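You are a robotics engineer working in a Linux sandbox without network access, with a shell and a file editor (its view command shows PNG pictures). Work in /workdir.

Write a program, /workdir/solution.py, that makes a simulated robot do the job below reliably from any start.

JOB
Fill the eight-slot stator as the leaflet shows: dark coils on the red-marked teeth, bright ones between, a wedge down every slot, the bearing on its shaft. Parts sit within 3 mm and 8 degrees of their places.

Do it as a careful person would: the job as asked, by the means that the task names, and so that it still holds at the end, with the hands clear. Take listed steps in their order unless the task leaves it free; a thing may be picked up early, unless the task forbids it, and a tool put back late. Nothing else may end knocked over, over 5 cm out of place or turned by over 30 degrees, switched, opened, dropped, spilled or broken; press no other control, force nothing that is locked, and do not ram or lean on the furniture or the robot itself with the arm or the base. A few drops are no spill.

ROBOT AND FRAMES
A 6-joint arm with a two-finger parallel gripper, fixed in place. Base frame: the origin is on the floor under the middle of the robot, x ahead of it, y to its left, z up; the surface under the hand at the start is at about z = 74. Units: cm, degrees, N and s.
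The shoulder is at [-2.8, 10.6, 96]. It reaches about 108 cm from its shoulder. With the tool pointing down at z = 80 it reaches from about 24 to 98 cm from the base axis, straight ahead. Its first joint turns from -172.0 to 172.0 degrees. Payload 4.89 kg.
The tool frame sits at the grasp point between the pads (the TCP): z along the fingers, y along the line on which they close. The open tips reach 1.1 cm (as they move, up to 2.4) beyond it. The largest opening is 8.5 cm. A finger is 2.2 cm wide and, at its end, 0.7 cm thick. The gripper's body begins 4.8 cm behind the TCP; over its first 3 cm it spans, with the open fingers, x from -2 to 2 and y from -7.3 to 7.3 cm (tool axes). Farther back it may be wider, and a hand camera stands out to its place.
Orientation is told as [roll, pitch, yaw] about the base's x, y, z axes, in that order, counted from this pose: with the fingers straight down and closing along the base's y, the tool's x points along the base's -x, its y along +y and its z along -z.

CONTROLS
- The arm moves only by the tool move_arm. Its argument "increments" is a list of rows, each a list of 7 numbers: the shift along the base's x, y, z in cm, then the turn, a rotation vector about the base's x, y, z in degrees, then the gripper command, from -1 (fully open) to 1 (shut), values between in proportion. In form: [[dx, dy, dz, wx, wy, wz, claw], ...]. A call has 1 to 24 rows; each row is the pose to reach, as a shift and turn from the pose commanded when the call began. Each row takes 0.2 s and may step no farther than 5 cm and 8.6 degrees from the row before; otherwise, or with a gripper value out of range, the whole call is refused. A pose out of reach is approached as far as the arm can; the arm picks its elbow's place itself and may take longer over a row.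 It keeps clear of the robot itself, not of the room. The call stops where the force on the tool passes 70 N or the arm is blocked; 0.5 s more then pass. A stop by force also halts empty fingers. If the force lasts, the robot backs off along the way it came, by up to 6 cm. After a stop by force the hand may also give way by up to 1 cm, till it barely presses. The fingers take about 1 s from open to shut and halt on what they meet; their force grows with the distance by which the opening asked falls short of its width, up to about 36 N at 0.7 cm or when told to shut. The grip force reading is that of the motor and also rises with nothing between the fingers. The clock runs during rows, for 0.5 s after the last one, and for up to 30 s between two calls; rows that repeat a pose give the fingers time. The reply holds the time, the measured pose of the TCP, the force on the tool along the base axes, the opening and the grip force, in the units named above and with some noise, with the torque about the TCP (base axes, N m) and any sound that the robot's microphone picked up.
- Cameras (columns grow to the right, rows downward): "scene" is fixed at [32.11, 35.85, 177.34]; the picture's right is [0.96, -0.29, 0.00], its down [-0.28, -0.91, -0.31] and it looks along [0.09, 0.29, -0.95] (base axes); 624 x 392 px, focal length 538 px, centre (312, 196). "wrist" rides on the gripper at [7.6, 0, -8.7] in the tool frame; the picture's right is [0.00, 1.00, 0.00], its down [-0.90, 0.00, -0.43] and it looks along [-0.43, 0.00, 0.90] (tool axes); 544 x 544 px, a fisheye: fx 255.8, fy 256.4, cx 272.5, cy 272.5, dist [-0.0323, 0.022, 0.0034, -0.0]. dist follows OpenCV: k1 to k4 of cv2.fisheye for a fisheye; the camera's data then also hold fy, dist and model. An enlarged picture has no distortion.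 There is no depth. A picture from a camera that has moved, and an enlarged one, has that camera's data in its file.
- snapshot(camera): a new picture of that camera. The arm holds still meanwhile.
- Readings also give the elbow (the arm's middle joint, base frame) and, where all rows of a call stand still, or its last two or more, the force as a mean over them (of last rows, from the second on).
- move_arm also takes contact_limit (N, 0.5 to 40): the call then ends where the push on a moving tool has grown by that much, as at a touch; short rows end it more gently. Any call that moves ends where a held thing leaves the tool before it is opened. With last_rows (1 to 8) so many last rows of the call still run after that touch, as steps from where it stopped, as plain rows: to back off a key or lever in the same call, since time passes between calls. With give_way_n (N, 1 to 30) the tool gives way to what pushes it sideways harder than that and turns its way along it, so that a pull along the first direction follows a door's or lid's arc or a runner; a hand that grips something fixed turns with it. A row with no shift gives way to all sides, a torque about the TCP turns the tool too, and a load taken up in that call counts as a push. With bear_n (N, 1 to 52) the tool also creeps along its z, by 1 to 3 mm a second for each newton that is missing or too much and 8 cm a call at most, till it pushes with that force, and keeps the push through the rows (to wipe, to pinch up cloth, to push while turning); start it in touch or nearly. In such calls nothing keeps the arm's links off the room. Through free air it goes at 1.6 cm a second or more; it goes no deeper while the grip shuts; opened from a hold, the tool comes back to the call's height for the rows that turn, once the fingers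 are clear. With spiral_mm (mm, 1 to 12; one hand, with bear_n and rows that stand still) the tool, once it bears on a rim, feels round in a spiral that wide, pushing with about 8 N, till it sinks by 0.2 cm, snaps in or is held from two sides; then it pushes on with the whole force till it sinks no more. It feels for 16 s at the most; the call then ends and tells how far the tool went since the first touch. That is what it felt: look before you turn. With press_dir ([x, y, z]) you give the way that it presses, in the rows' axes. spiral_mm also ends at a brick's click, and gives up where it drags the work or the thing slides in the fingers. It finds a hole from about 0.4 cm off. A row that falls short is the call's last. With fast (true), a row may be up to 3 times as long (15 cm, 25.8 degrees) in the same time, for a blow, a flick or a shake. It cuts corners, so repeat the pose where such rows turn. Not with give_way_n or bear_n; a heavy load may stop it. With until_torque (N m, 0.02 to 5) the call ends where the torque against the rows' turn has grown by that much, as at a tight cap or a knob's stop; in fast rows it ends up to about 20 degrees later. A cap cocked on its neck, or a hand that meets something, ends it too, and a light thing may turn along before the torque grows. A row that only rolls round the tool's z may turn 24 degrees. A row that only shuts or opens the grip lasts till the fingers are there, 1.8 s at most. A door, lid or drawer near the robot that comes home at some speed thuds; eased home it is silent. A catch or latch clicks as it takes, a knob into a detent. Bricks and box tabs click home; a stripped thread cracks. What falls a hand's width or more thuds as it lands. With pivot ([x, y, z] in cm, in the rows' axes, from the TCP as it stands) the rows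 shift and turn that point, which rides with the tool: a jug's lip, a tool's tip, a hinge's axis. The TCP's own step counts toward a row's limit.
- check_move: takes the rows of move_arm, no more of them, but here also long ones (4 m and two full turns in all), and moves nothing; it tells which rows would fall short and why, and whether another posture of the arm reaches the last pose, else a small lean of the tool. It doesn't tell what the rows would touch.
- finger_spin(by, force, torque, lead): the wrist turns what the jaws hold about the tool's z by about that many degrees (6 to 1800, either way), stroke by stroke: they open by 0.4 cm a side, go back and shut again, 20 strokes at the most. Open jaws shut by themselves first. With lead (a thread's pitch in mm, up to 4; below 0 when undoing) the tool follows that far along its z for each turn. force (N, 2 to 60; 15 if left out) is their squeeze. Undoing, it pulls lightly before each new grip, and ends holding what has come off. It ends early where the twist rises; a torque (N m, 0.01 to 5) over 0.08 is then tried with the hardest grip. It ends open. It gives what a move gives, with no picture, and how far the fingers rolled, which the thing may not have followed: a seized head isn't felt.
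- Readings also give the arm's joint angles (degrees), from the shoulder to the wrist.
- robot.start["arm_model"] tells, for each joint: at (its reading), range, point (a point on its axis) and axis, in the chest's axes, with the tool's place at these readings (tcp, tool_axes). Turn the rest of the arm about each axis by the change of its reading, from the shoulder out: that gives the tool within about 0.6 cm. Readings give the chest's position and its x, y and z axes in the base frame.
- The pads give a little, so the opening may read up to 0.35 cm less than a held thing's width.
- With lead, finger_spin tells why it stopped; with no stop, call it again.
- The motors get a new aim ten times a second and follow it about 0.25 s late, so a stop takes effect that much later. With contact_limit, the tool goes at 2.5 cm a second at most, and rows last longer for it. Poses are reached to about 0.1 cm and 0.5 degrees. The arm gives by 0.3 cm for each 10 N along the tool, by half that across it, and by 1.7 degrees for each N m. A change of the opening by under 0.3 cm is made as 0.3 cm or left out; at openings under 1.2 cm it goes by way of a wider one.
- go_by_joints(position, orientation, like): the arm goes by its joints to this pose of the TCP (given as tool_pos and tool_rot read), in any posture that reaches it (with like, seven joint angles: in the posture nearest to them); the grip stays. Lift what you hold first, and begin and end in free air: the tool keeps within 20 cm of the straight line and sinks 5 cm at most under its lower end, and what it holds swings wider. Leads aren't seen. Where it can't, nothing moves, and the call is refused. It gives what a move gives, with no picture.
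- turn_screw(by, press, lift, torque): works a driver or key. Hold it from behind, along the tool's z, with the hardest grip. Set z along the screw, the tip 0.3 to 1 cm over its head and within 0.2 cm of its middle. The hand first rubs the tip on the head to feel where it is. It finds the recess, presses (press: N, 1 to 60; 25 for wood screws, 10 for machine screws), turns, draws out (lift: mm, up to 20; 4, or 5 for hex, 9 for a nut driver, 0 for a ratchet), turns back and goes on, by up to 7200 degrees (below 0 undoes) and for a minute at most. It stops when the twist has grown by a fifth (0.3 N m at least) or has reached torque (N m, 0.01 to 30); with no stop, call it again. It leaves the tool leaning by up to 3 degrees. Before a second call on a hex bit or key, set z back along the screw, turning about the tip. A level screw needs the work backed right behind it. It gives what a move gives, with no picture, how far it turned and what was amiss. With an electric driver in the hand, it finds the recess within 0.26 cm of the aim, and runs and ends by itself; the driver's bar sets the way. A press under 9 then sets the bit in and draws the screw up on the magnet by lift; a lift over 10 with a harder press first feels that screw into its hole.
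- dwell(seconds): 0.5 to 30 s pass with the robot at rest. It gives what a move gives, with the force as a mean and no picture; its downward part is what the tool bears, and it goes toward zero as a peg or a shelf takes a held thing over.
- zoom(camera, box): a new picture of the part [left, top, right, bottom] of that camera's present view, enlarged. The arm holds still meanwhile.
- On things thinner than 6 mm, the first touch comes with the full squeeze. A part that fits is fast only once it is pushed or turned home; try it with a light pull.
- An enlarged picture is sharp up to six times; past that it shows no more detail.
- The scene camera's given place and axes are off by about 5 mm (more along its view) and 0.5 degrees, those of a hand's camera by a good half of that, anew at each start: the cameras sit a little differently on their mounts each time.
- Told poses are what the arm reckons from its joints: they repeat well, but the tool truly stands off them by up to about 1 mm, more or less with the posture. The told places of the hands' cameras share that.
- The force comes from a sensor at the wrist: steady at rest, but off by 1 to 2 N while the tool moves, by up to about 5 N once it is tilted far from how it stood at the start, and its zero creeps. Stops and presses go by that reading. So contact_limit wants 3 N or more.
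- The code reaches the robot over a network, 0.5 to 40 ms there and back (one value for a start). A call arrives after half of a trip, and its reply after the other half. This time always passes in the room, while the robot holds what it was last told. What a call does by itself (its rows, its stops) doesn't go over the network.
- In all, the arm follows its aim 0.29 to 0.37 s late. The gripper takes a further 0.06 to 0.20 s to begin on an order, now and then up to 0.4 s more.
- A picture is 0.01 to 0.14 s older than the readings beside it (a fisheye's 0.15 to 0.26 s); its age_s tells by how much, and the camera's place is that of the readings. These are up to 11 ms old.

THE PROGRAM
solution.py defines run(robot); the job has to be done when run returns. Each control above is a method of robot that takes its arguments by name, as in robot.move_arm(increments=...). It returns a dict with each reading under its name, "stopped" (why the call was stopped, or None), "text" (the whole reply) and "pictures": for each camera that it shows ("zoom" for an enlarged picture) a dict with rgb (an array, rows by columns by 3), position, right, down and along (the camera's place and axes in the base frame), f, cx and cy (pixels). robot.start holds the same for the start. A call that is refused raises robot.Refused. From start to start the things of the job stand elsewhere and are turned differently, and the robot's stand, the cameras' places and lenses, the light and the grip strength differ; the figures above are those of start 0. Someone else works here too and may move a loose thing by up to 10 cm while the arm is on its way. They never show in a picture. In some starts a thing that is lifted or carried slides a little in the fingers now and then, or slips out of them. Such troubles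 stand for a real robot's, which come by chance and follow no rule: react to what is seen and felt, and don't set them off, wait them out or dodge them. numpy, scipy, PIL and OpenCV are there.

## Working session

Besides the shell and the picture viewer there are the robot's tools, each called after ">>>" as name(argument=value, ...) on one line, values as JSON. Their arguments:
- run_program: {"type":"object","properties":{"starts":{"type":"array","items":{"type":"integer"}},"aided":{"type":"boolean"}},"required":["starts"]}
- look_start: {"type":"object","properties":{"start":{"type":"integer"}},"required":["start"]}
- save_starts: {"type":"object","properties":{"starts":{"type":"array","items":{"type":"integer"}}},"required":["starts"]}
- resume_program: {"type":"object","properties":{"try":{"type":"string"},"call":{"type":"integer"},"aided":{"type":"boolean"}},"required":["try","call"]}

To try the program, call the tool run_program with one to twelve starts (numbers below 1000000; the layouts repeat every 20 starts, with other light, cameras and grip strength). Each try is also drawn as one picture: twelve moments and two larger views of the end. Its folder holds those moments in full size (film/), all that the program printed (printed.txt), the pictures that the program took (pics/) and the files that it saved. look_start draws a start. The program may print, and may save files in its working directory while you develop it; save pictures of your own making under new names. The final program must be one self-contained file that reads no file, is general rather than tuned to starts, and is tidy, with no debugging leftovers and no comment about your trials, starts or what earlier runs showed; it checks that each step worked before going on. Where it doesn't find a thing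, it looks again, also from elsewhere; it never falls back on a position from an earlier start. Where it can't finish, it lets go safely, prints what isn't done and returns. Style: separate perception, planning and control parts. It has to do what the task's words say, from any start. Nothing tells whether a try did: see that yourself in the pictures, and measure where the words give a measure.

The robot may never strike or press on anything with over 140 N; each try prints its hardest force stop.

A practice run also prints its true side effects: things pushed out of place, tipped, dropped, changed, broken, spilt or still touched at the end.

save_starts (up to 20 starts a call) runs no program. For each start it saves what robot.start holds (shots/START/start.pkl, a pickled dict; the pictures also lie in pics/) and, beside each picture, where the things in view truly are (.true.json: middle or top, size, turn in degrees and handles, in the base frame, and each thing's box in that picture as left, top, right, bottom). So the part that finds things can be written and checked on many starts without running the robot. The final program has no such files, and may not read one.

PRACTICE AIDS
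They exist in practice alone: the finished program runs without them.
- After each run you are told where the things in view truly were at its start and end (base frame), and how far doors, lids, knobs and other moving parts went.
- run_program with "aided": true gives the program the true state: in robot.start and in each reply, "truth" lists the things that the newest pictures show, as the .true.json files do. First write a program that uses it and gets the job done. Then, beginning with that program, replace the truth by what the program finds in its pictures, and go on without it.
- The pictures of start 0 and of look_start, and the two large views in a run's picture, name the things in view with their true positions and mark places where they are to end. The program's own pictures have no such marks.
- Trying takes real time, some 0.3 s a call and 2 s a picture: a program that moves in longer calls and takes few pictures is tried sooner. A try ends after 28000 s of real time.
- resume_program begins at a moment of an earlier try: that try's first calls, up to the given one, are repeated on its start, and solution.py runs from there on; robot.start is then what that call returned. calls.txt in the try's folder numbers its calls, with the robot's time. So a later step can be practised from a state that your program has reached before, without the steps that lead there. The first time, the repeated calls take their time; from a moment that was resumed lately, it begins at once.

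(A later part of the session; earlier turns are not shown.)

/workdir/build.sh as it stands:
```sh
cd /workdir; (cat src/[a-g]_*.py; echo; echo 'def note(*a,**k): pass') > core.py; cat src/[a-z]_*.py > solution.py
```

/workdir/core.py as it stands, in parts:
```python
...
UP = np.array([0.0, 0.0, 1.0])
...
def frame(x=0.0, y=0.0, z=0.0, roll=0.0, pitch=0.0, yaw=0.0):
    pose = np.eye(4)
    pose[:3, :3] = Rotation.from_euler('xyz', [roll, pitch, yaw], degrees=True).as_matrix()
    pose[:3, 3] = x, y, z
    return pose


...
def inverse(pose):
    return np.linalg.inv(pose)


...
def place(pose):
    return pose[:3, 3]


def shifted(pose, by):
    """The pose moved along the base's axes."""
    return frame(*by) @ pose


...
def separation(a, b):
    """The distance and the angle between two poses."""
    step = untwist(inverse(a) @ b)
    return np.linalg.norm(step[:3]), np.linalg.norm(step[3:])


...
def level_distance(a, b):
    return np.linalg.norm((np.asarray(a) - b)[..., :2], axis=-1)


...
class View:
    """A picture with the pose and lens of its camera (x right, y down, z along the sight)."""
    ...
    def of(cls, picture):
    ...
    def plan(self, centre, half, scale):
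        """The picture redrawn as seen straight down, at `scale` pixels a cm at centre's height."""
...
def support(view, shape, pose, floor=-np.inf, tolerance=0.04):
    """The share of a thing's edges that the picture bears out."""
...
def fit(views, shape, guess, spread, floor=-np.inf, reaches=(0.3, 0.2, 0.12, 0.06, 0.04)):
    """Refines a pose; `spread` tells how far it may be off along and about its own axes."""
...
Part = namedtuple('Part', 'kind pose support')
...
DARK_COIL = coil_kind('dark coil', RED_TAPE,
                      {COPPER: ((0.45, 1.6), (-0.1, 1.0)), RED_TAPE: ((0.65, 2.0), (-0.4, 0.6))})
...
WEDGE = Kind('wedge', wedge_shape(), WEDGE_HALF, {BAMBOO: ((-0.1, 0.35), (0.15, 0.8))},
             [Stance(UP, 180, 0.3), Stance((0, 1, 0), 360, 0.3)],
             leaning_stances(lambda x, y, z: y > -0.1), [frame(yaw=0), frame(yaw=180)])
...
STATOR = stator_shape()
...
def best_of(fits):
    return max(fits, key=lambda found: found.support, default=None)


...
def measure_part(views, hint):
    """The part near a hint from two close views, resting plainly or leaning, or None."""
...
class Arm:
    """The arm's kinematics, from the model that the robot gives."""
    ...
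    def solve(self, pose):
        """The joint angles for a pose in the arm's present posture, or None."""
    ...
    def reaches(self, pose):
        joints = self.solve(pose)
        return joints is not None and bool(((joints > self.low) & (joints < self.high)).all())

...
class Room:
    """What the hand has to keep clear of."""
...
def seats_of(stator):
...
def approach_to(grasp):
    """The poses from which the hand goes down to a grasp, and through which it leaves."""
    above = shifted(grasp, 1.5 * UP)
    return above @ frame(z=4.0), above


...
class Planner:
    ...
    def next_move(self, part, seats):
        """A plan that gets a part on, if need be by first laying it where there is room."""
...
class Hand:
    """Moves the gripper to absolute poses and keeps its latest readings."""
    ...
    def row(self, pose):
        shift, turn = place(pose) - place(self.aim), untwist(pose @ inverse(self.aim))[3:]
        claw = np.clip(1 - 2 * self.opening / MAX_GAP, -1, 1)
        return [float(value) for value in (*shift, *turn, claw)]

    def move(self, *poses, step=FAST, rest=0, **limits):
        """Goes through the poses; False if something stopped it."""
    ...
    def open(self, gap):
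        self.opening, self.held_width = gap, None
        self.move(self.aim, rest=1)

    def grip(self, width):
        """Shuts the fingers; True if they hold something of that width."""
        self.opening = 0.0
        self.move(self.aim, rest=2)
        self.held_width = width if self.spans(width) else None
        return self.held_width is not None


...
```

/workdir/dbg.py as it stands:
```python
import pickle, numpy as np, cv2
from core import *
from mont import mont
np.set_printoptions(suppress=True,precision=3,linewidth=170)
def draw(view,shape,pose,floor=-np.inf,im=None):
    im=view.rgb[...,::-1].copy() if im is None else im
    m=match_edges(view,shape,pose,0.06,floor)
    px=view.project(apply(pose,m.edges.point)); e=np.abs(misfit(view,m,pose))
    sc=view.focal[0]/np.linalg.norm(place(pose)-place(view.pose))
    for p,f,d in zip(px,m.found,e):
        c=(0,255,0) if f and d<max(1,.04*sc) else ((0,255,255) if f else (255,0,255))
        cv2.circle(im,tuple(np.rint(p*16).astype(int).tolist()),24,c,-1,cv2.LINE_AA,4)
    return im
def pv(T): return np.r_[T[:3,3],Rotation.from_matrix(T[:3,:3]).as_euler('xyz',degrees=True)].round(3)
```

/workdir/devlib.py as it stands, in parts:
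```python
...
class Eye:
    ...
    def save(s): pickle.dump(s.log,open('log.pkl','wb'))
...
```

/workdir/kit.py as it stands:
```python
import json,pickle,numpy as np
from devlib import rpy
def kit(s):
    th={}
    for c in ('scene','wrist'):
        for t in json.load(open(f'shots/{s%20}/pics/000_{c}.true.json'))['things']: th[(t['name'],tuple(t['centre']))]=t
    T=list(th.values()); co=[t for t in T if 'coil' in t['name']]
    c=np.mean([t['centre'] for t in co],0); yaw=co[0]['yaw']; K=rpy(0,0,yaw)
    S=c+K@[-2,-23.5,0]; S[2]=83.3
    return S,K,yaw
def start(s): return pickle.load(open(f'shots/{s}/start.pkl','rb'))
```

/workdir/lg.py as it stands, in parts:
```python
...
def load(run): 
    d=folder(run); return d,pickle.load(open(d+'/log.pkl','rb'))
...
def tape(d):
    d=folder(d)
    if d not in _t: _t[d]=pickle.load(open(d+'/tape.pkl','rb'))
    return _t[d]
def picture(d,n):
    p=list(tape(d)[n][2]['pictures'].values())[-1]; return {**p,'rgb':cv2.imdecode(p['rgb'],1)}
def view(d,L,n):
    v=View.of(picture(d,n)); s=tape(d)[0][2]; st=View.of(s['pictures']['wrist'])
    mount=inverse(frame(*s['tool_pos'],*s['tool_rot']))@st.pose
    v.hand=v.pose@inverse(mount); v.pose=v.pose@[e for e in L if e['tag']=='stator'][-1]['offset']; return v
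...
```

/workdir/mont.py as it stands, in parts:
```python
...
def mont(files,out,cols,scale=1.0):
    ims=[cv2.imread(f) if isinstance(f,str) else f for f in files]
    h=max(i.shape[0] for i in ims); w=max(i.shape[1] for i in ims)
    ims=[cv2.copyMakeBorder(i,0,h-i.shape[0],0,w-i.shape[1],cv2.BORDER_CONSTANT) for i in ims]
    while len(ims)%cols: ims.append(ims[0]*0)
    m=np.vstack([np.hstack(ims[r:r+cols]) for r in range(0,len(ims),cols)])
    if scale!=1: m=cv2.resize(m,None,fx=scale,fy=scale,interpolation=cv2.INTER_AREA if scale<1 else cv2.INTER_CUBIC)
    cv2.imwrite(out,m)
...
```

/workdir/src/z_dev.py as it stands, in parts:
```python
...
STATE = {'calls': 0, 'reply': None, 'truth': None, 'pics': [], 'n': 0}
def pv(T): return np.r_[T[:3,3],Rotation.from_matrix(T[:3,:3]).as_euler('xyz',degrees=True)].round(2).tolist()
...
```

```bash
cd /workdir; python3 rep.py 016_start7 | cut -c1-1500; echo; python3 rep.py 016_start0 | cut -c1-700
```

```text
S 39.72 63.56 83.29 0.0 0.0 45.5 off [-0.16 -0.14 -0.2   0.24  0.52 -0.37] err 0.29 [0.92 0.96 0.9  0.89 0.96 0.9 ]
survey we0.93 br0.92 we0.91 da0.90 da0.90 we0.88 we0.85 be0.84 br0.83 da0.83 br0.83 br0.83 we0.78 we0.76 we0.76 da0.75 we0.71
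da c30 0.77 |tooth 1 ax1 l8 |g 2.63 F1 |k0.81 m0.83 |h 0.08 0.02 -0.03 0.9 t0 |P0/0.00/0.02 |enter 1.34 |P10/0.03/0.54 |v -0.04 -0.08 -0.10 -0.1 s0.47 |v -0.10 -0.04 -0.10 -2.4 s0.47
 search [71, 73]
 search [75, 77]
 search [79, 81]
 search [83, 85]
 search [87, 89]
 search [91, 93]
 search [95, 97]
 search [99, 101]
 search [103, 105]
 search [107, 109]
da c113 0.83 |tooth 5 ax1 l24 |g 2.63 F1 |k0.58 m0.66 |h 0.04 0.02 0.02 1.2 t0 |P0/0.03/-0.02 |enter 1.28 |P6/0.04/0.36 |v 0.04 0.01 -0.13 -0.0 s0.59
da c153 0.76 |tooth 1 ax1 l8 |g 2.66 F1 |k0.80 m0.82 |h 0.09 0.04 -0.07 0.8 t1 |P7/0.00/0.68 |enter 2.01 False |k0.81 m0.82 |h 0.01 -0.00 -0.03 0.1 t1 |P10/0.03/0.67 |enter 2.01 False |k0.81 m0.82 |h 0.00 -0.00 -0.00 0.0 t1 |P9/0.03/0.64 |enter 1.99 False |k0.81 m0.82 |h 0.00 -0.00 -0.02 -0.0 t1 |P6/0.00/1.36 |enter 2.71 False |k0.82 m0.82 |h 0.00 -0.00 -0.01 -0.2 t1 |P10/0.07/0.65 |enter 2.01 False |k0.83 m0.83 |h 0.00 -0.00 -0.00 -0.0 t1 |P7/0.00/0.67 |enter 2.03 False |k0.77 m0.83 |h -0.05 -0.00 -0.20 0.0 t1 |P11/0.06/0.69 |enter 2.01 False |k0.74 m0.86 |h 0.11 0.03 -0.38 -0.0 t? |EV242 row 20: the force o F[0.5, 0.3, 0.2] |down 0.54
da c248 0.64 |None ax0 l0 |g 1.58 F0 |k0.85 m0.86 |h -0.03 0.04 0.02 -0.3 t? |EV258 row 16: the force o F[-0.1, -0.1, 1.1] |down 0.82
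da c264 0.66 |tooth 1 ax1 l1 |g 2.63 F1 |k0.87 m0.87 |h 0.05 0.02 -0.05 0.9 t0 |P6/0.00/0.77 |enter 1.91 False |k0.85 m0.87 |h 0.01 0.00 -0.01 0.1 t1 |P7/0.00/0.78 |enter 1.93 False |k0.88 m0.88 |h 0.00 0.00 -0.00 0.0 t1 |P6/0.03/0.76 |enter 1.91 False |k0.86 m0.87 |h 0.00 0.00 -0.00 0.0 t1 |P8/0.12/0.76 |enter 1.92 False |k0.84 m0.84 |h 0.00 -0.00 -0.00 -0.0 t1 |P12/0.09/0.74 |enter 1.90 False |k0.84 m0.84 |h 0.00 0.00 -0.00 0.0 t1 |P11/0.00/0.75 |enter 1.91 False |k0.84 m0.85 |h -0.00 0.00 0.00 -0.0 t1 |P11/0.03/0.74 |enter 1.90 False |k0.82 m0.81 |h 0.05 0.03 -0.04 1.0 t? |EV361 row 19: the force o F[-0.8, 0.6, 0.9] |down 0.58
da c367 0.96 |tooth 1 ax1 l0 |g 2.63 F1 |k0.81 m0.81 |h -0.07 0.02 -0.02 1.4 t0 |P9/0.00/0.64 |enter 1.74 |P10/0.00/2.28 |v 1.54 -0.01 0.02 0.1 s0.63 |P13/0.00/2.18 |v 1.60 -0.06 -0.18 -1.2 s0.60 |P18/0.00/2.20 |v 1.55 -0.10 -0.03 -0.3 s0.66 |end 

S 46.74 56.51 83.23 0.0 0.0 45.2 off [ 0.08  0.26  0.1   0.07  0.05 -0.26] err 0.26 [0.88 0.96 0.9  0.88 0.94 0.97]
survey we1.00 we1.00 we0.99 we0.98 be0.90 we0.90 da0.89 da0.88 we0.88 we0.86 da0.85 da0.84 we0.82 br0.78 br0.77 br0.74 br0.72 we0.68
da c30 0.91 |None ax0 l0 |g 1.6 F0 |k0.82 m0.83 |h 0.04 -0.03 0.05 0.1 t? |EV40 row 16: the force o F[-0.2, 0.3, 0.4] |down 0.77
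da c46 0.89 |tooth 1 ax1 l0 |g 2.64 F0 |k0.87 m0.85 |h 0.09 -0.04 -0.05 1.0 t0 |P0/0.00/-0.05 |enter 1.14 |P9/0.00/0.47 |v -0.00 -0.09 -0.09 -0.2 s0.70
da c85 0.91 |None ax0 l0 |g 1.6 F0 |k0.84 m0.87 |h 0.03 -0.03 0.09 -0.2 t? |EV95 row 17: the force o F[0.0, 0.2, -0.2] |down 0.79
da c101 0.92 |tooth 5 ax1 l0 |g 2.64 F0 |k0.86 m0.86 |h 0.03 -0.03 -0.07 1.1 t1 |P1/0.00/-0.09 |enter 1.01 |P13/0.00/0.23 |v 0.01 0.02 -0.16 -0.3 s0.78
da c140 0.73 |None ax0 l0 |g 1.6 F0 |k0.85 m0.87 |h 0.03 -0.01 0.09 0.1 t? |EV150 row 16: the force o F[0.2, 0.0, -0.1] |down 0.78
da c156 0.84 |tooth 3 ax1 l0 |g 2.64 F0 |k0.79 m0.80 |h -0.03 -0.03 0.01 0.9 t0 |P-0/0.00/-0.09 |enter 1.01 |P7/0.00/0.47 |v -0.03 -0.01 -0.11 -0.6 s0.78
da c194 0.89 |None ax0 l0 |g 1.6 F0 |k0.79 m0.79 |h 0.04 0.03 0.04 -0.0 t? |EV204 row 16: the force o F[-0.4, -0.1, 0.2] |down 0.82
da c210 0.88 |tooth 7 ax1 l0 |g 2.64 F1 |k0.75 m0.77 |h 0.02 -0.03 -0.11 0.9 t1 |P0/0.00/-0.04 |enter 1.06 |P11/0.00/0.32 |v -0.03 0.00 -0.13 0.1 s0.84
br c250 0.94 |tooth 8 ax1 l0 |g 2.64 F0 |k0.89 m0.89 |h -0.01 -0.04 -0.02 1.1 t0 |P-0/0.00/0.06 |enter 1.16 |P8/0.00/0.54 |v -0.01 -0.05 -0.17 -0.3 s0.61
br c289 0.84 |tooth 2 ax1 l0 |g 2.64 F0 |k0.84 m0.86 |h -0.07 -0.04 -0.04 0.8 t1 |P-0/0.00/0.12 |enter 1.22 |P13/0.00/0.66 |v 0.01 -0.07 -0.08 -0.7 s0.69
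br c328 0.95 |tooth 4 ax1 l0 |g 2.64 F1 |k0.88 m0.88 |h 0.03 -0.04 -0.07 0.9 t0 |P-1/0.00/-0.02 |enter 1.08 |P8/0.00/0.44 |v 0.00 0.01 -0.14 0.2 s0.92
br c367 0.94 |tooth 6 ax1 l0 |g 2.64 F0 |k0.81 m0.83 |h 0.02 -0.04 -0.01 1.2 t0 |P0/0.00/-0.04 |enter 1.06 |P7/0.00/0.29 |v 0.02 -0.05 -0.11 -0.4 s0.72 |v 0.08 -0.06 -0.10 0.5 s0.92 |v 0.08 0.02 -0.10 0.1 s0.89 |v 0.04 -0.09 -0.12 -0.1 s0.82 |v 0.05 0.02 -0.08 -5.2 s0.95 |v -0.01 -0.08 -0.09 -0.4 s0.93 |v 0.15 0.09 -0.09 4.9 s0.95 |v -0.09 -0.04 -0.09 0.4 s0.92 |v -0.04 0.08 -0.09 0.3 s0.90
we c408 0.88 |slot 8 ax1 l0 |g 0.29 F1 |k0.69 m0.74 |h -0.04 0.06 -0.03 0.9 t0 |P0/0.03/0.04 |enter 1.03 |P8/0.00/0.45 |v 0.12 -0.09 -0.20 0.2 s0.73
we c450 1.00 |slot 1 ax1 l0 |g 0.29 F1 |k0.74 m0.73 |h -0.07 0.06 -0.10 0.8 t0 |P-0/0.00/-0.03 |enter 0.88 |P8/0.00/0.55 |v 0.01 -0.06 -0.13 0.8 s0.75
we c491 1.00 |slot 7 ax1 l0 |g 0.29 F2 |k0.69 m0.69 |h -0.12 0.02 0.04 -0.4 t0 |P-0/0.00/-0.10 |enter 0.94 |P6/0.00/0.56 |v 0.10 -0.13 -0.11 0.1 s0.86
we c530 1.00 |slot 2 ax1 l0 |g 0.29 F1 |EV535 row 3: the held thi F[-0.8, -0.1, -1.0] |lost 
 search [539, 541][-1.87 -31.02 -6.53 0.69]
we c545 0.68
we c549 0.50 |gone 
 search [552, 554][-1.88 -31.02 -6.54 0.67] [3.81 -18.40 -6.54 0.36]
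we c558 0.65
we c562 0.56 |NOPLAN
we c566 1.00 |slot 2 ax1 l0 |g 0.29 F1 |k0.69 m0.72 |h -0.01 0.04 -0.04 1.1 t0 |P0/0.00/0.00 |enter 0.98 |P6/0.00/0.56 |v 0.01 -0.06 0.01 0.3 s0.99
we c607 1.00 |slot 4 ax1 l0 |g 0.29 F1 |k0.76 m0.67 |h -0.05 0.07 -0.07 0.9 t0 |P0/0.00/0.04 |enter 0.99 |P7/0.00/0.55 |v 0.02 0.09 -0.06 0.8 s0.94
we c648 1.00 |slot 5 ax1 l0 |g 0.29 F1 |k0.80 m0.81 |h -0.05 0.06 -0.14 0.8 t0 |P0/0.00/0.11 |enter 0.99 |P8/0.00/0.56 |v 0.02 0.01 -0.04 -0.1 s0.98
we c690 0.93 |slot 3 ax1 l0 |g 0.29 F1 |k0.64 m0.63 |h -0.03 0.03 -0.13 0.5 t1 |P-0/0.00/0.13 |enter 1.00 |P8/0.00/0.55 |v 0.03 -0.06 -0.03 0.7 s0.99
we c732 0.74 |slot 6 ax1 l0 |g 0.32 F2 |k0.76 m0.75 |h -0.06 0.06 -0.09 1.2 t0 |P1/0.00/0.11 |enter 1.05 |P8/0.00/0.56 |v -0.06 -0.01 -0.12 0.7 s0.88
be c774 1.00 |the shaft ax1 l1 |g 3.48 F1 |k1.00 m1.00 |h 0.10 0.06 -0.11 -1.4 t? |P5/0.09/0.38 |enter -0.12 |v -0.01 0.03 -0.02 0.0 s0.71 |end 
```

```bash
cd /workdir; python3 rep.py 016_start13 | sed 's/|k[0-9.]* m[0-9.]* //g' | cut -c1-520 | head -40; grep -n "SPARE\|gap" bak/src_v1/*plan*.py | head
```

```text
S 39.50 70.74 83.26 0.0 0.0 44.2 off [ 0.16  0.19  0.09  0.23 -0.73  0.3 ] err 0.46 [0.93 0.96 0.9  0.84 0.94 0.92]
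survey we0.87 we0.85 we0.83 be0.83 br0.78 we0.78 da0.77 da0.76 br0.74 we0.73 we0.71 we0.71 da0.70 br0.70 br0.69
da c31 0.67 |None ax0 l0 |g 1.61 F1 |h 0.07 -0.10 -0.03 -0.4 t? |EV41 row 17: the force o F[-0.2, 0.6, 0.7] |down 0.81
da c47 0.77 |tooth 1 ax1 l0 |g 2.65 F0 |h -0.07 -0.07 -0.13 1.4 t0 |P0/0.00/-0.01 |enter 1.09 |P8/0.00/0.47 |v -0.07 0.10 -0.05 0.0 s0.62
da c87 0.64 |tooth 5 ax1 l8 |g 2.65 F1 |h -0.06 -0.07 -0.17 1.7 t0 |P-0/0.00/0.02 |enter 1.32 |P8/0.00/0.46 |v -0.05 -0.05 -0.10 -0.5 s0.54
da c127 0.64 |None ax0 l16 |g 1.61 F1 |h 0.07 -0.06 -0.08 0.1 t? |EV138 row 17: the force o F[-0.2, 0.7, -0.2] |down 0.73
da c144 0.74 |tooth 3 ax1 l0 |g 2.65 F1 |h -0.06 -0.07 -0.18 0.8 t0 |P1/0.00/0.06 |enter 1.16 |P10/0.00/0.41 |v -0.04 0.08 -0.09 -0.1 s0.49 |v -0.06 0.15 -0.07 -0.4 s0.50
 search [188, 190][1.33 4.70 -5.32 0.43]
da c194 NONE
 search [196, 198]
 search [200, 202][-1.76 20.85 -6.18 0.76]
da c206 0.71
da c210 0.68 |None ax0 l0 |g 1.61 F1 |h 0.07 -0.16 -0.07 -0.4 t? |EV220 row 17: the force o F[-0.1, 0.2, 0.4] |down 0.79
da c226 0.76 |tooth 7 ax1 l0 |g 2.65 F1 |h -0.06 -0.07 -0.14 0.5 t0 |P1/0.00/0.03 |enter 1.20 |P10/0.00/0.50 |v -0.03 0.03 -0.00 -0.6 s0.57
br c265 0.71 |tooth 8 ax1 l0 |g 2.65 F0 |h 0.03 -0.08 -1.37 1.1 t0 |P0/0.00/-0.05 |enter 1.11 |P8/0.00/0.43 |v -0.00 0.02 -0.07 -0.7 s0.61
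br c304 0.73 |tooth 2 ax1 l0 |g 2.65 F0 |h -0.04 -0.07 -0.07 0.8 t0 |P1/0.00/0.01 |enter 1.11 |P9/0.00/0.39 |v -0.10 0.07 -0.12 0.0 s0.61
br c344 0.74 |tooth 4 ax1 l8 |g 2.65 F1 |h -0.06 -0.07 -0.03 1.2 t0 |P0/0.00/-0.07 |enter 1.24 |P6/0.00/0.38 |v 0.01 -0.03 -0.01 -0.3 s0.52
br c383 0.65 |tooth 6 ax1 l24 |g 2.65 F1 |h -0.10 -0.06 -0.14 8.7 t1 |P0/0.00/0.05 |enter 1.38 |P6/0.00/0.33 |v 0.04 -0.03 -0.06 -0.9 s0.59 |v 0.20 -0.07 -0.11 -6.1 s0.89 |v -0.01 -0.08 -0.12 -1.5 s0.83 |v 0.05 -0.11 -0.11 -1.0 s0.81 |v 0.15 -0.12 -0.11 -6.6 s0.93 |v 0.18 -0.19 -0.11 -1.1 s0.91 |v 0.08 -0.05 -0.12 3.7 s0.89 |v -0.03 -0.15 -0.11 -1.3 s0.89 |v -0.03 -0.10 -0.09 -0.0 s0.87
we c424 0.85 |slot 1 ax1 l0 |g 0.28 F1 |h -0.35 -0.05 0.54 -10.5 t0 |P7/0.00/1.62 |enter 2.82 False |h 0.01 0.00 -0.01 0.6 t11 |P8/0.03/1.26 |enter 2.46 False |h 0.01 -0.01 -0.01 0.2 t10 |P7/0.04/1.60 |enter 2.80 False |h -0.00 0.00 -0.02 -0.4 t10 |P7/0.00/1.24 |enter 2.44 False |h -0.20 0.00 0.28 -7.5 t10 |P9/0.00/2.00 |enter 3.20 False |h -0.00 -0.01 0.01 0.0 t18 |P7/0.00/2.02 |enter 3.22 False |h 0.00 0.01 -0.00 -0.0 t17 |P7/0.00/1.79 |enter 2.99 False |h -0.01 -0.06 -0.02 -2.2 t? |EV497 row 17: the force o F[0.
we c503 0.93 |slot 1 ax1 l0 |g 0.28 F1 |EV510 row 5: the held thi F[-0.7, 0.1, 0.1] |lost 
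 search [513, 515][-1.16 -21.14 -6.65 0.66] [14.44 -10.28 -6.96 0.54] [14.69 -15.54 -7.35 0.38] [16.89 -13.77 -7.98 0.37]
we c519 0.68
we c523 NONE
we c527 NONE
 search [529, 531][-2.71 3.27 -6.87 0.54] [16.68 -11.15 -8.17 0.51] [4.73 -3.04 -3.80 0.40] [6.52 14.94 -7.84 0.38]
we c535 NONE
we c539 0.61
we c543 NONE
 search [545, 547][-1.14 -30.99 -6.47 0.65] [19.66 -11.99 -8.66 0.36] [13.96 -13.80 -8.08 0.35]
we c551 0.83
we c555 0.86 |slot 1 ax1 l0 |g 0.32 F1 |h 0.69 0.07 0.68 16.8 t0 |P7/0.07/0.87 |enter 2.07 False |h 0.00 0.01 -0.01 -0.0 t17 |P8/0.05/0.85 |enter 2.05 False |h 0.00 0.01 -0.00 -0.1 t17 |P8/0.05/0.84 |enter 2.04 False |h 0.00 -0.01 -0.01 0.1 t17 |P8/0.03/1.21 |enter 2.41 False |h 0.00 0.01 0.00 0.0 t17 |P6/0.00/1.30 |enter 2.50 False |h -0.00 -0.01 -0.01 0.0 t18 |P7/0.00/1.23 |enter 2.43 False |h 0.01 0.00 0.02 -0.0 t18 |P8/0.05/1.25 |enter 2.45 False |h 0.12 0.06 -0.47 0.2 t? |EV646 row 20: the force o F[0.1, 0.2, 
we c653 0.81 |slot 1 ax1 l1 |g 0.28 F1 |h 0.06 -0.06 0.03 -0.2 t0 |P8/0.00/1.36 |enter 2.39 False |h -0.14 0.00 -0.06 -0.7 t0 |P7/0.00/1.37 |enter 2.36 False |h -0.00 -0.00 -0.00 -0.3 t1 |P7/0.00/1.59 |enter 2.58 False |h -0.08 -0.01 -0.03 -0.3 t1 |P7/0.00/1.59 |enter 2.57 False |h 0.00 0.01 0.01 -0.1 t1 |P8/0.00/1.52 |enter 2.50 False |h 0.04 -0.08 0.01 -1.0 t2 |P7/0.00/1.50 |enter 2.52 False |h 0.00 0.06 0.01 -0.3 t1 |P7/0.00/1.50 |enter 2.53 False |h -0.14 -0.06 -0.22 -10.0 t? |EV736 row 14: the force o F[0.1, -
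we c742 0.87 |slot 1 ax1 l0 |g 0.28 F1 |h 0.04 -0.06 0.02 -0.4 t0 |P7/0.00/1.07 |enter 2.10 False |h -0.00 0.00 -0.00 -0.1 t1 |P9/0.00/1.06 |enter 2.09 False |h 0.00 0.00 -0.00 -0.1 t1 |P6/0.00/1.09 |enter 2.13 False |h -0.00 -0.00 0.00 0.0 t1 |P1/0.04/-0.05 |enter 0.99 |P7/0.00/0.52 |v -0.05 -0.05 0.02 -1.7 s0.73
we c817 0.86 |slot 8 ax1 l0 |g 0.28 F1 |h 0.06 -0.06 0.05 -0.3 t0 |P8/0.00/0.86 |enter 1.92 False |h 0.01 -0.00 -0.02 0.0 t0 |P-0/0.00/-0.06 |enter 0.98 |P7/0.00/0.48 |v 0.06 -0.04 0.08 -1.3 s0.72
we c871 0.86 |slot 2 ax1 l0 |g 0.32 F1 |h 0.04 0.06 -0.11 1.2 t0 |P0/0.00/-0.08 |enter 0.83 |P7/0.00/0.49 |v 0.02 -0.11 0.15 -0.6 s0.87
we c912 0.85 |slot 7 ax1 l0 |g 0.28 F2 |h 0.09 -0.07 0.09 -0.7 t1 |P-0/0.00/-0.11 |enter 0.99 |P8/0.00/0.53 |v 0.01 -0.00 0.22 -1.5 s0.71 |P11/0.03/0.48 |v 0.09 0.02 -0.06 -1.3 s0.88
we c966 0.87 |slot 4 ax1 l0 |g 0.28 F1 |h -0.04 -0.06 -0.00 -10.7 t0 |P6/0.00/0.80 |enter 2.00 False |h -0.08 0.00 0.31 -0.3 t11 |P8/0.00/1.14 |enter 2.34 False |h 0.00 0.00 0.01 0.0 t11 |P8/0.00/1.09 |enter 2.29 False |h -0.00 0.00 0.00 -0.0 t11 |P8/0.00/1.10 |enter 2.30 False |h -0.00 -0.00 0.00 0.0 t11 |P6/0.04/0.25 |enter 1.45 |P8/0.00/0.51 |v -0.05 0.01 0.12 -1.8 s0.86
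we c1053 0.86 |slot 5 ax1 l0 |g 0.28 F1 |h 0.07 -0.06 0.03 -0.2 t0 |P8/0.00/0.67 |enter 1.70 False |h 0.01 -0.00 -0.02 -0.2 t1 |P8/0.00/0.93 |enter 1.94 False |h 0.01 -0.00 -0.02 0.1 t1 |P8/0.00/0.66 |enter 1.66 False |h -0.00 -0.00 0.00 0.0 t1 |P6/0.00/0.94 |enter 1.94 False |h -0.24 -0.00 0.01 -8.9 t1 |P4/0.00/0.06 |enter 1.26 |P6/0.00/0.53 |v 0.03 -0.01 0.15 -2.6 s0.85
we c1145 0.87 |slot 3 ax1 l0 |g 0.32 F1 |h 0.10 0.06 0.00 -0.0 t0 |P-0/0.04/-0.19 |enter 0.81 |P7/0.00/0.52 |v 0.05 -0.01 -0.05 -1.5 s0.74
we c1183 0.56 |NOPLAN
83:def hand_outline(gap):
85:    inner = gap / 2
89:              (4.8, 2.0, 0.0, 6.2 + gap / 8), (7.8, 3.8, 0.0, 6.2 + gap / 8),
107:    def clearance(self, hand, gap, but=None):
108:        points = apply(hand, hand_outline(gap))
```

```bash
cd /workdir; cat > t10.py <<'E'
from lg import *
d,L=load('016_start13'); ims=[]
for e in L:
    if e['tag']=='held' and e['kind']=='wedge' and e['call'] in range(424,436) or e['tag']=='held' and (555<e['call']<567 or 653<e['call']<665 or 966<e['call']<978):
        n=e['call']; v=view(d,L,n); print(n,pv(e['hold']),pv(e['found']))
        a=draw(v,WEDGE.shape,v.hand@e['hold']); b=draw(v,WEDGE.shape,v.hand@e['found'])
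        ims+=[v.rgb[40:480,200:340,::-1],a[40:480,200:340],b[40:480,200:340]]
mont(ims,'pics/a.png',12,1.0)
E
python3 t10.py
```

```text
432 [-0.001  0.    -3.076  0.     0.032  0.   ] [ -0.349  -0.05   -2.538  -0.204 -10.423  -0.308]
563 [  0.002   0.     -3.076   0.      0.092 180.   ] [ -0.691  -0.069  -2.393  -0.327  16.892 178.732]
661 [ 0.007  0.    -3.076  0.    -0.362 -0.   ] [ 0.062 -0.056 -3.048  0.097 -0.539 -0.088]
974 [ 0.     0.    -3.076  0.    -0.008 -0.   ] [ -0.038  -0.063  -3.08   -0.122 -10.709  -0.29 ]
```

View /workdir/pics/a.png

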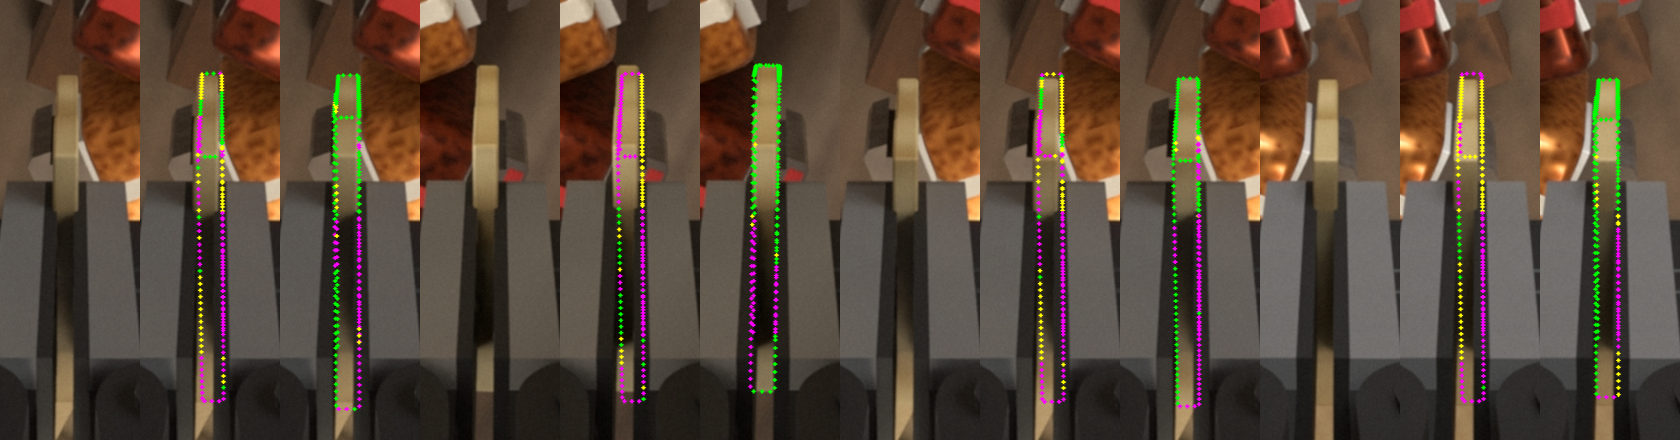

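```bash
cd /workdir; cat > t11.py <<'E'
from lg import *
for run in ('016_start13','016_start7','016_start0'):
    d,L=load(run); e=[e for e in L if e['tag']=='stator'][0]; print(run,pv(e['pose']))
    for n in e['pics']:
        v=view(d,L,n); f=best_of(fit([v],STATOR,e['pose']@frame(yaw=y),(1,1,1,2,2,3)) for y in (0,))
        g=fit([v],STATOR,e['pose'],(1,1,.001,.01,.01,3))
        T=tape(d); r=T[n-1][2]
        print(n,pv(inverse(e['pose'])@f.pose).round(2),round(f.support,2),pv(inverse(e['pose'])@g.pose).round(2)[[0,1,5]],r['tool_rot'],np.round(place(v.hand)-r['tool_pos'],2),picture(d,n).get('age_s'),len(T[n-1][1]['increments']),round(r['time_s']-T[n-2][2]['time_s'],1) if 'time_s' in T[n-2][2] else '')
print(tape(d)[n][2]['text'][:600])
E
python3 t11.py
```

```text
016_start13 [39.5   70.74  83.258  0.     0.    44.242]
3 [ 0.02 -0.02  0.02 -0.09 -0.04 -0.02] 0.93 [ 0.02 -0.02 -0.02] [0.0, -0.1, 64.1] [-0.04  0.03  0.02] 0.203 3 1.3
5 [-0.01 -0.01 -0.    0.15 -0.07 -0.01] 0.96 [-0.01 -0.01 -0.01] [-0.1, 0.0, 164.5] [-0.13 -0.04 -0.  ] 0.208 20 
7 [ 0.02 -0.    0.02 -0.19  0.18  0.04] 0.9 [ 0.02  0.   -0.01] [22.0, -0.1, 64.5] [-0.04  0.05  0.01] 0.203 20 
9 [ 0.02 -0.01  0.03  0.22  0.14 -0.01] 0.84 [ 0.03 -0.   -0.07] [-0.3, -24.9, 64.9] [-0.05  0.    0.05] 0.224 7 
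11 [-0.03 -0.   -0.04  0.08 -0.38  0.08] 0.94 [-0.03  0.01 -0.01] [-21.9, -0.1, 64.5] [-0.09  0.04 -0.02] 0.202 7 
13 [-0.01  0.02  0.01 -0.03  0.11 -0.01] 0.92 [-0.01  0.02 -0.01] [-0.3, -0.1, -35.1] [-0.02 -0.04  0.01] 0.217 20 
016_start7 [39.72  63.557 83.29   0.     0.    45.534]
2 [ 0.   -0.02  0.02 -0.01 -0.12 -0.01] 0.92 [ 0.   -0.02 -0.01] [0.0, 0.0, 62.7] [-0.01 -0.12  0.  ] 0.196 23 6.2
4 [-0.01 -0.01 -0.03 -0.03 -0.02 -0.02] 0.96 [-0.01 -0.01 -0.02] [-0.2, 0.0, 162.1] [ 0.11 -0.1  -0.03] 0.224 20 
6 [-0.   -0.    0.01  0.01 -0.32 -0.04] 0.9 [-0.    0.    0.01] [22.0, 0.2, 62.0] [-0.   -0.11  0.01] 0.226 20 
8 [ 0.   -0.01  0.01 -0.27 -0.09 -0.04] 0.89 [ 0.   -0.01  0.03] [0.0, -24.7, 62.0] [-0.01 -0.11 -0.04] 0.195 7 
10 [ 0.03  0.01 -0.   -0.    0.09 -0.02] 0.96 [ 0.03  0.01 -0.01] [-22.2, 0.0, 61.8] [-0.03 -0.06 -0.01] 0.225 7 
12 [-0.01  0.01 -0.01 -0.09 -0.06  0.  ] 0.9 [-0.01  0.01 -0.  ] [0.3, 0.1, -38.0] [0.03 0.04 0.02] 0.213 20 
016_start0 [46.742 56.514 83.231  0.     0.    45.164]
2 [-0.01  0.02  0.01 -0.03 -0.16  0.02] 0.88 [-0.01  0.02  0.02] [-0.2, 0.0, 54.4] [-0.04 -0.03  0.02] 0.203 16 4.9
4 [ 0.01 -0.01  0.    0.12  0.03 -0.01] 0.96 [ 0.01 -0.01 -0.01] [-0.2, 0.1, 154.2] [ 0.04 -0.11  0.  ] 0.19 20 
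6 [-0.01 -0.   -0.01 -0.   -0.12  0.01] 0.9 [-0.01 -0.    0.03] [21.9, -0.1, 54.4] [-0.03 -0.06  0.01] 0.181 20 
8 [ 0.    0.    0.02 -0.07  0.03  0.  ] 0.88 [0.01 0.   0.02] [0.0, -24.8, 54.4] [-0.05 -0.09  0.  ] 0.18 7 
10 [ 0.01  0.01 -0.    0.03 -0.03 -0.  ] 0.94 [ 0.01  0.01 -0.01] [-22.0, -0.1, 54.1] [-0.02 -0.05 -0.03] 0.179 7 
12 [-0.01 -0.   -0.02 -0.2  -0.19  0.  ] 0.97 [-0.01 -0.   -0.  ] [-0.1, -0.1, -45.6] [ 0.01 -0.   -0.  ] 0.18 20 
2.20 times; it has an f, cx and cy of its own
```

```bash
cd /workdir; cat > t12.py <<'E'
from lg import *
for run in ('016_start13','016_start7','016_start0'):
    T=tape(run); A=[];B=[];ns=[]
    for n in range(0,len(T)):
        r=T[n][2]
        if r.get('pictures') and 'scene' not in r['pictures'] or n==0:
            p=r['pictures'].get('zoom') or r['pictures']['wrist']; q=r if n==0 else T[n-1][2]
            if 'tool_pos' not in q: continue
            H=frame(*q['tool_pos'],*q['tool_rot']); A.append(np.c_[H[:3,:3],np.eye(3)]); B.append(np.array(p['position'])-q['tool_pos']); ns.append(n)
    A=np.array(A);B=np.array(B)
    for cols in (3,6):
        x=np.linalg.lstsq(A[:,:,:cols].reshape(-1,cols),B.ravel(),rcond=None)[0]; res=B-A[:,:,:cols]@x
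        print(run,x,res.std(0),np.abs(res).max(0),'start',res[0])
    print(res[1:14].round(2).tolist())
print(T[3][2].keys(), T[3][2]['text'][:400]); print(T[2][2].keys(),T[2][2]['text'][:400])
print({k:v for k,v in list(T[2][2]['pictures'].values())[0].items() if k!='rgb'})
E
python3 t12.py
```

```text
016_start13 [-7.647  0.029  8.615] [0.023 0.029 0.017] [0.123 0.086 0.045] start [-0.043 -0.044 -0.025]
016_start13 [-7.63   0.001  8.665 -0.061 -0.014 -0.05 ] [0.017 0.017 0.017] [0.05  0.044 0.045] start [ 0.001 -0.002 -0.025]
[[0.02, -0.01, 0.01], [-0.01, -0.01, -0.02], [-0.01, 0.02, -0.01], [0.02, -0.0, 0.01], [-0.01, -0.02, -0.03], [-0.02, -0.01, -0.01], [0.0, 0.02, 0.01], [-0.01, 0.03, 0.01], [-0.01, -0.03, 0.01], [0.01, -0.02, -0.01], [-0.03, -0.01, 0.03], [0.0, -0.02, 0.04], [-0.01, 0.02, 0.02]]
016_start7 [-7.623 -0.061  8.612] [0.02  0.03  0.016] [0.1   0.111 0.036] start [ 0.063  0.041 -0.002]
016_start7 [-7.631  0.001  8.663  0.061 -0.036 -0.051] [0.014 0.016 0.016] [0.033 0.041 0.035] start [ 0.01   0.015 -0.002]
[[-0.02, -0.02, 0.01], [-0.02, -0.01, -0.02], [-0.03, -0.01, 0.01], [-0.01, 0.0, 0.01], [-0.02, 0.03, 0.01], [0.01, 0.01, 0.01], [-0.02, -0.01, -0.02], [0.01, 0.01, 0.0], [-0.01, 0.01, -0.02], [-0.01, -0.0, -0.0], [-0.01, -0.01, -0.02], [-0.01, -0.0, -0.0], [-0.0, 0.01, 0.01]]
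016_start0 [-7.643 -0.032  8.62 ] [0.027 0.023 0.016] [0.079 0.107 0.04 ] start [ 0.033 -0.028  0.   ]
016_start0 [-7.634  0.     8.656  0.012 -0.055 -0.036] [0.017 0.016 0.016] [0.049 0.046 0.039] start [ 0.012 -0.005  0.001]
[[0.02, 0.01, 0.03], [0.01, 0.02, 0.02], [0.01, -0.01, -0.01], [0.01, -0.04, 0.01], [0.03, -0.02, -0.01], [-0.02, -0.01, 0.0], [-0.0, 0.01, -0.04], [-0.0, 0.01, -0.02], [-0.0, 0.01, -0.02], [-0.01, -0.01, -0.02], [-0.02, -0.01, -0.01], [0.01, 0.01, -0.01], [-0.01, 0.0, 0.0]]
dict_keys(['stopped', 'text', 'time_s', 'tool_pos', 'tool_rot', 'contact_force', 'mean force', 'moment', 'finger_gap', 'grasp_force', 'joint angles', 'elbow', "joints allow a turn about the tool's z of", 'chest position', 'chest axes', 'truth', 'pictures']) time_s: 10.0
tool_pos: [41.28, 58.79, 94.11]
tool_rot: [-0.2, 0.1, 154.2]
contact_force: [0.1, -0.1, 0.0]
mean force: [0.15, -0.19, -0.17]
moment: [0.03, 0.01, 0.01]
finger_gap: 8.52
grasp_force: 0.1
joint angles: [47.8, 29.4, 0.0, 82.7, 112.3, 90.1, -106.4]
elbow: [19.49, 15.88, 132.99]
joints allow a turn about the tool's z of: [280.0, -60.0]
chest position: [-0.01, 0.01, 95.99]
chest axes: [[1.
dict_keys(['stopped', 'text', '1.61 times; it has an f, cx and cy of its own', 'truth', 'pictures']) 1.61 times; it has an f, cx and cy of its own
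{'position': array([ 45.21,  54.85, 102.82]), 'right': array([-0.814,  0.581, -0.004]), 'down': array([0.523, 0.736, 0.43 ]), 'along': array([ 0.253,  0.348, -0.903]), 'f': 411.8, 'cx': 269.0, 'cy': 494.6, 'age_s': 0.203}
```

```bash
cd /workdir; cat > t13.py <<'E'
from lg import *
ims=[]
d,L=load('016_start13'); e=[e for e in L if e['tag']=='examine'][2]
for n in e['pics'][-2:]:
    v=view(d,L,n); P=e['found'][0][0]; ims.append(draw(v,DARK_COIL.shape,P,76.2)[120:420,120:420]); print(n,support(v,DARK_COIL.shape,P,76.2),fit([v],DARK_COIL.shape,P,(.1,.1,.1,.1,.1,.1),76.2).support)
d,L=load('016_start7')
for e in [e for e in L if e['tag']=='seating'][:2]:
  for n in e['pics'][-2:]:
    v=view(d,L,n); P=e['at']@e['off']; fl=e['at'][2,3]+1.1; ims.append(draw(v,DARK_COIL.shape,P,fl)[120:420,120:420]); print(n,support(v,DARK_COIL.shape,P,fl),fit([v],DARK_COIL.shape,P,(.1,.1,.1,.1,.1,.1),fl).support)
mont(ims,'pics/a.png',3,1.5)
E
python3 t13.py
```

```text
85 0.8303526027204118 0.8363900065861868
87 0.49060019209092265 0.8148928788159322
63 0.6156133048884213 0.7442364795416784
65 0.3154279896246208 0.64759326433564
67 0.497472713216053 0.7436284159219394
69 0.43731537472186083 0.5317236250692614
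```

View /workdir/pics/a.png

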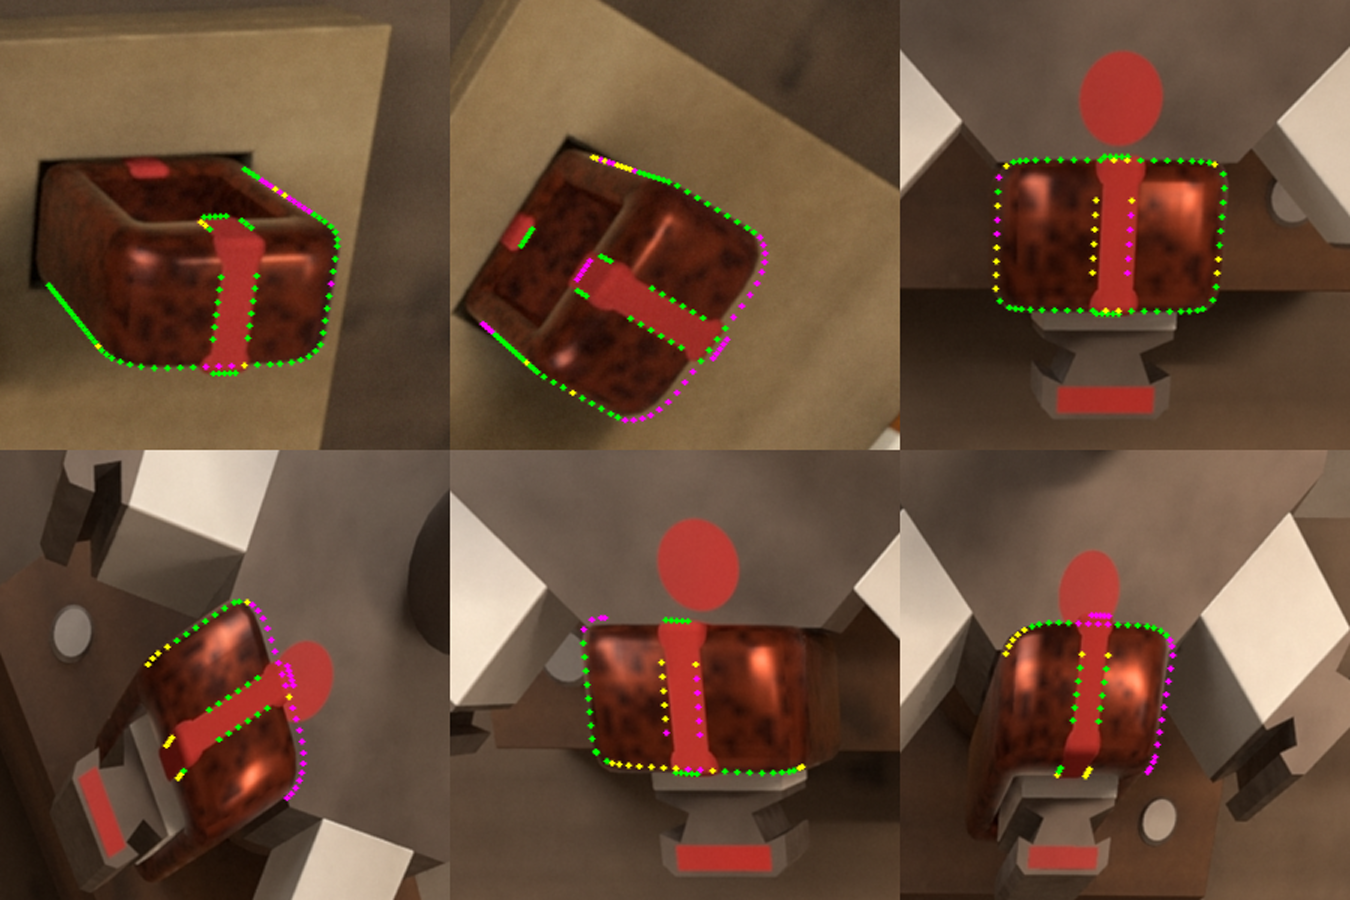

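```bash
cd /workdir; cat > t14.py <<'E'
from lg import *
ims=[]
for run,cs in (('016_start0',(545,549,732)),('016_start13',(519,523,539))):
  d,L=load(run)
  for e in [e for e in L if e['tag']=='examine' and e['call'] in cs]:
    P=e['found'][0][0] if e['found'] else e['was']
    print(e['call'],pv(P),[(t['centre'],t['yaw'],t['tilt']) for t in e['truth'] if np.linalg.norm(t['centre']-place(P))<2])
    for n in e['pics'][-2:]:
        v=view(d,L,n); ims.append(draw(v,WEDGE.shape,P,76.2 if P[2,2]>.9 else -9)[90:450,90:450])
mont(ims,'pics/a.png',6,0.75)
E
python3 t14.py
```

```text
545 [ 67.482  33.37   76.46   -0.119  -0.239 135.228] [([67.5, 33.5, 76.8], 45.0, 6)]
549 [ 67.495  33.39   76.754   0.216   0.076 130.877] [([67.5, 33.5, 76.8], 45.0, 6)]
732 [ 67.425  33.368  76.577  -0.135  -0.09  135.223] [([67.5, 33.5, 76.8], 45.0, 6)]
519 [ 53.429  54.819  76.754  -0.258   0.287 133.974] [([53.4, 54.8, 76.8], 45.0, 2)]
523 [57.017 73.451 76.294  0.041  0.031 43.42 ] []
539 [57.743 75.199 73.517  0.028 -0.158 44.152] []
```

View /workdir/pics/a.png

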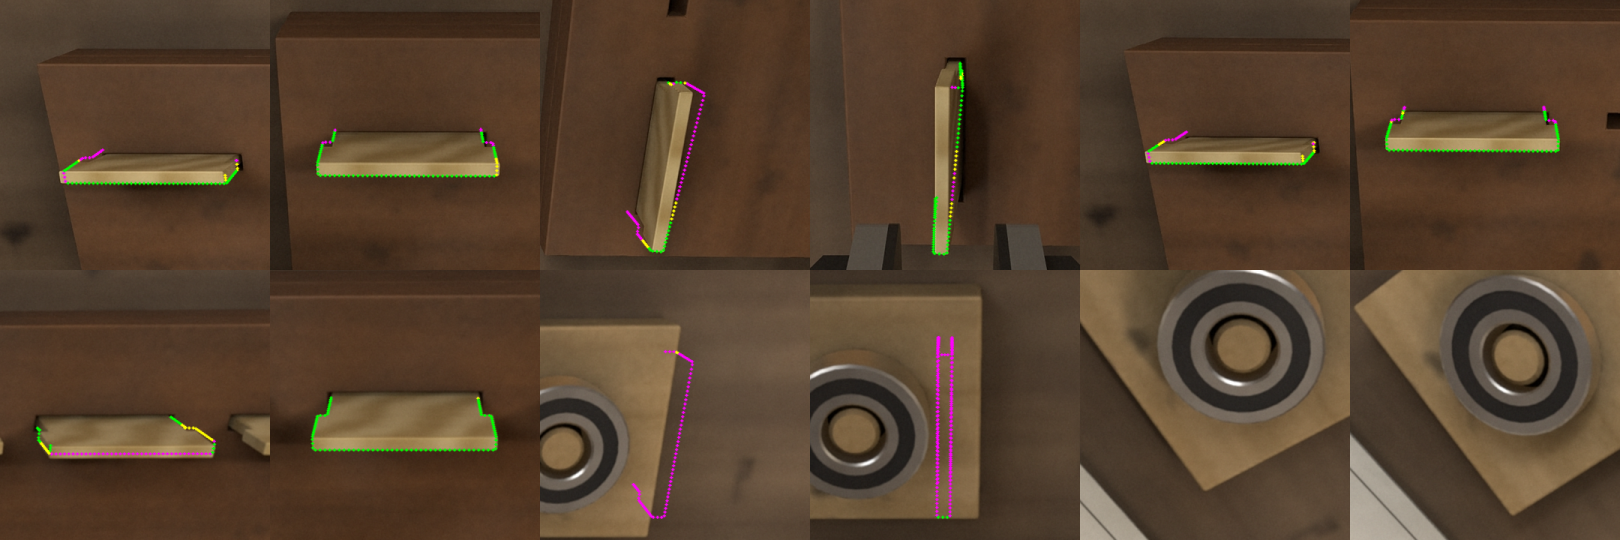

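```bash
cd /workdir; cat > t15.py <<'E'
from lg import *
from kit import kit,start
d='runs/015_start0'
def pf(num):
    f=[x for x in glob.glob(f'{d}/pics/{num:03d}_*.json') if 'true' not in x][0]; c=json.load(open(f)); c['rgb']=cv2.imread(f[:-4]+'png')[...,::-1].copy(); return c
_,L=load('016_start0'); e=[e for e in L if e['tag']=='stator'][0]
def V(n):
    v=View.of(pf(n)); v.pose=v.pose@e['offset']; return v
p=measure_part([V(481),V(479)],Part(WEDGE,frame(61.4,40.5,77.9),1)); print(pv(p.pose),p.support)
st=tape('016_start0')[0][2]; arm=Arm(st); room=Room(e['pose']); sv=[x for x in L if x['tag']=='survey'][0]
room.parts=[Part(WEDGE,q,s) for n,q,s in sv['parts'] if n=='wedge' and level_distance(place(q),np.array([58,43,0]))>4.5 and s>.7]
pl=Planner(arm,room,np.array([-7.6,0,8.6])); plan=pl.next_move(p,[s for s in seats_of(e['pose']) if s.kind is WEDGE])
r=approach_to(plan.grip.pose)[0]; print(pv(plan.grip.pose),plan.grip.axis,arm.solve(r),plan.seat.name, pv(plan.goal@inverse(plan.hold)))
mont([draw(V(n),WEDGE.shape,p.pose) for n in (479,481)],'pics/a.png',2,0.6)
np.save('x_ready.npy',r)
print(st['arm_model']['range']); print(pv(V(481).pose))
E
python3 t15.py; grep -n "opening = \|SPARE" bak/src_v1/*.py | head
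```

```text
[ 61.457  40.458  77.775  43.339 -61.434  95.026] 0.8473000232138252
[ 63.531  39.416  79.91   30.586 -49.837 110.368] 1 [   9.813   60.566   47.802   60.165   56.363 -130.419] slot 1 [ 47.61   62.027  85.607  -0.     14.397 157.664]
[[-170.0, 170.0], [-95.0, 112.0], [0.0, 0.0], [2.0, 164.0], [-66.0, 273.0], [-170.0, 170.0], [-175.0, 175.0]]
[  66.572   35.182   94.24   154.512    0.229 -134.443]
```

```bash
cd /workdir; cat > hook.py <<'E'
def _run(robot):
    hand=Hand(robot); arm=Arm(robot.start); r=np.load('/workdir/x_ready.npy')
    rep=robot.check_move(increments=[hand.row(r)]); print(rep['text'][:700], [k for k in rep if k not in('truth',)])
    rng=np.random.default_rng(0); bad=0;n=0; miss=0
    for i in range(120):
        p=frame(rng.uniform(25,68),rng.uniform(35,65),rng.uniform(78,90),yaw=rng.uniform(-160,160))@frame(roll=rng.uniform(-30,30)*(i%2),pitch=rng.uniform(-60,60))
        if not arm.reaches(p): continue
        t=robot.check_move(increments=[hand.row(p)])['text']; n+=1
        if n==1: print(t[:300])
        if 'short' in t and 'no row' not in t.lower() and 'none' not in t.lower():
            bad+=1
            if bad<9: print(pv(p),arm.solve(p).round(0),t[:200])
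    print(n,bad)
    hand.move(shifted(r,15*UP),rest=2); print(separation(hand.pose,hand.aim),STATE['reply']['text'][:80],STATE['reply']['joint angles'])
E
sh build.sh
```

```text
(no output)
```

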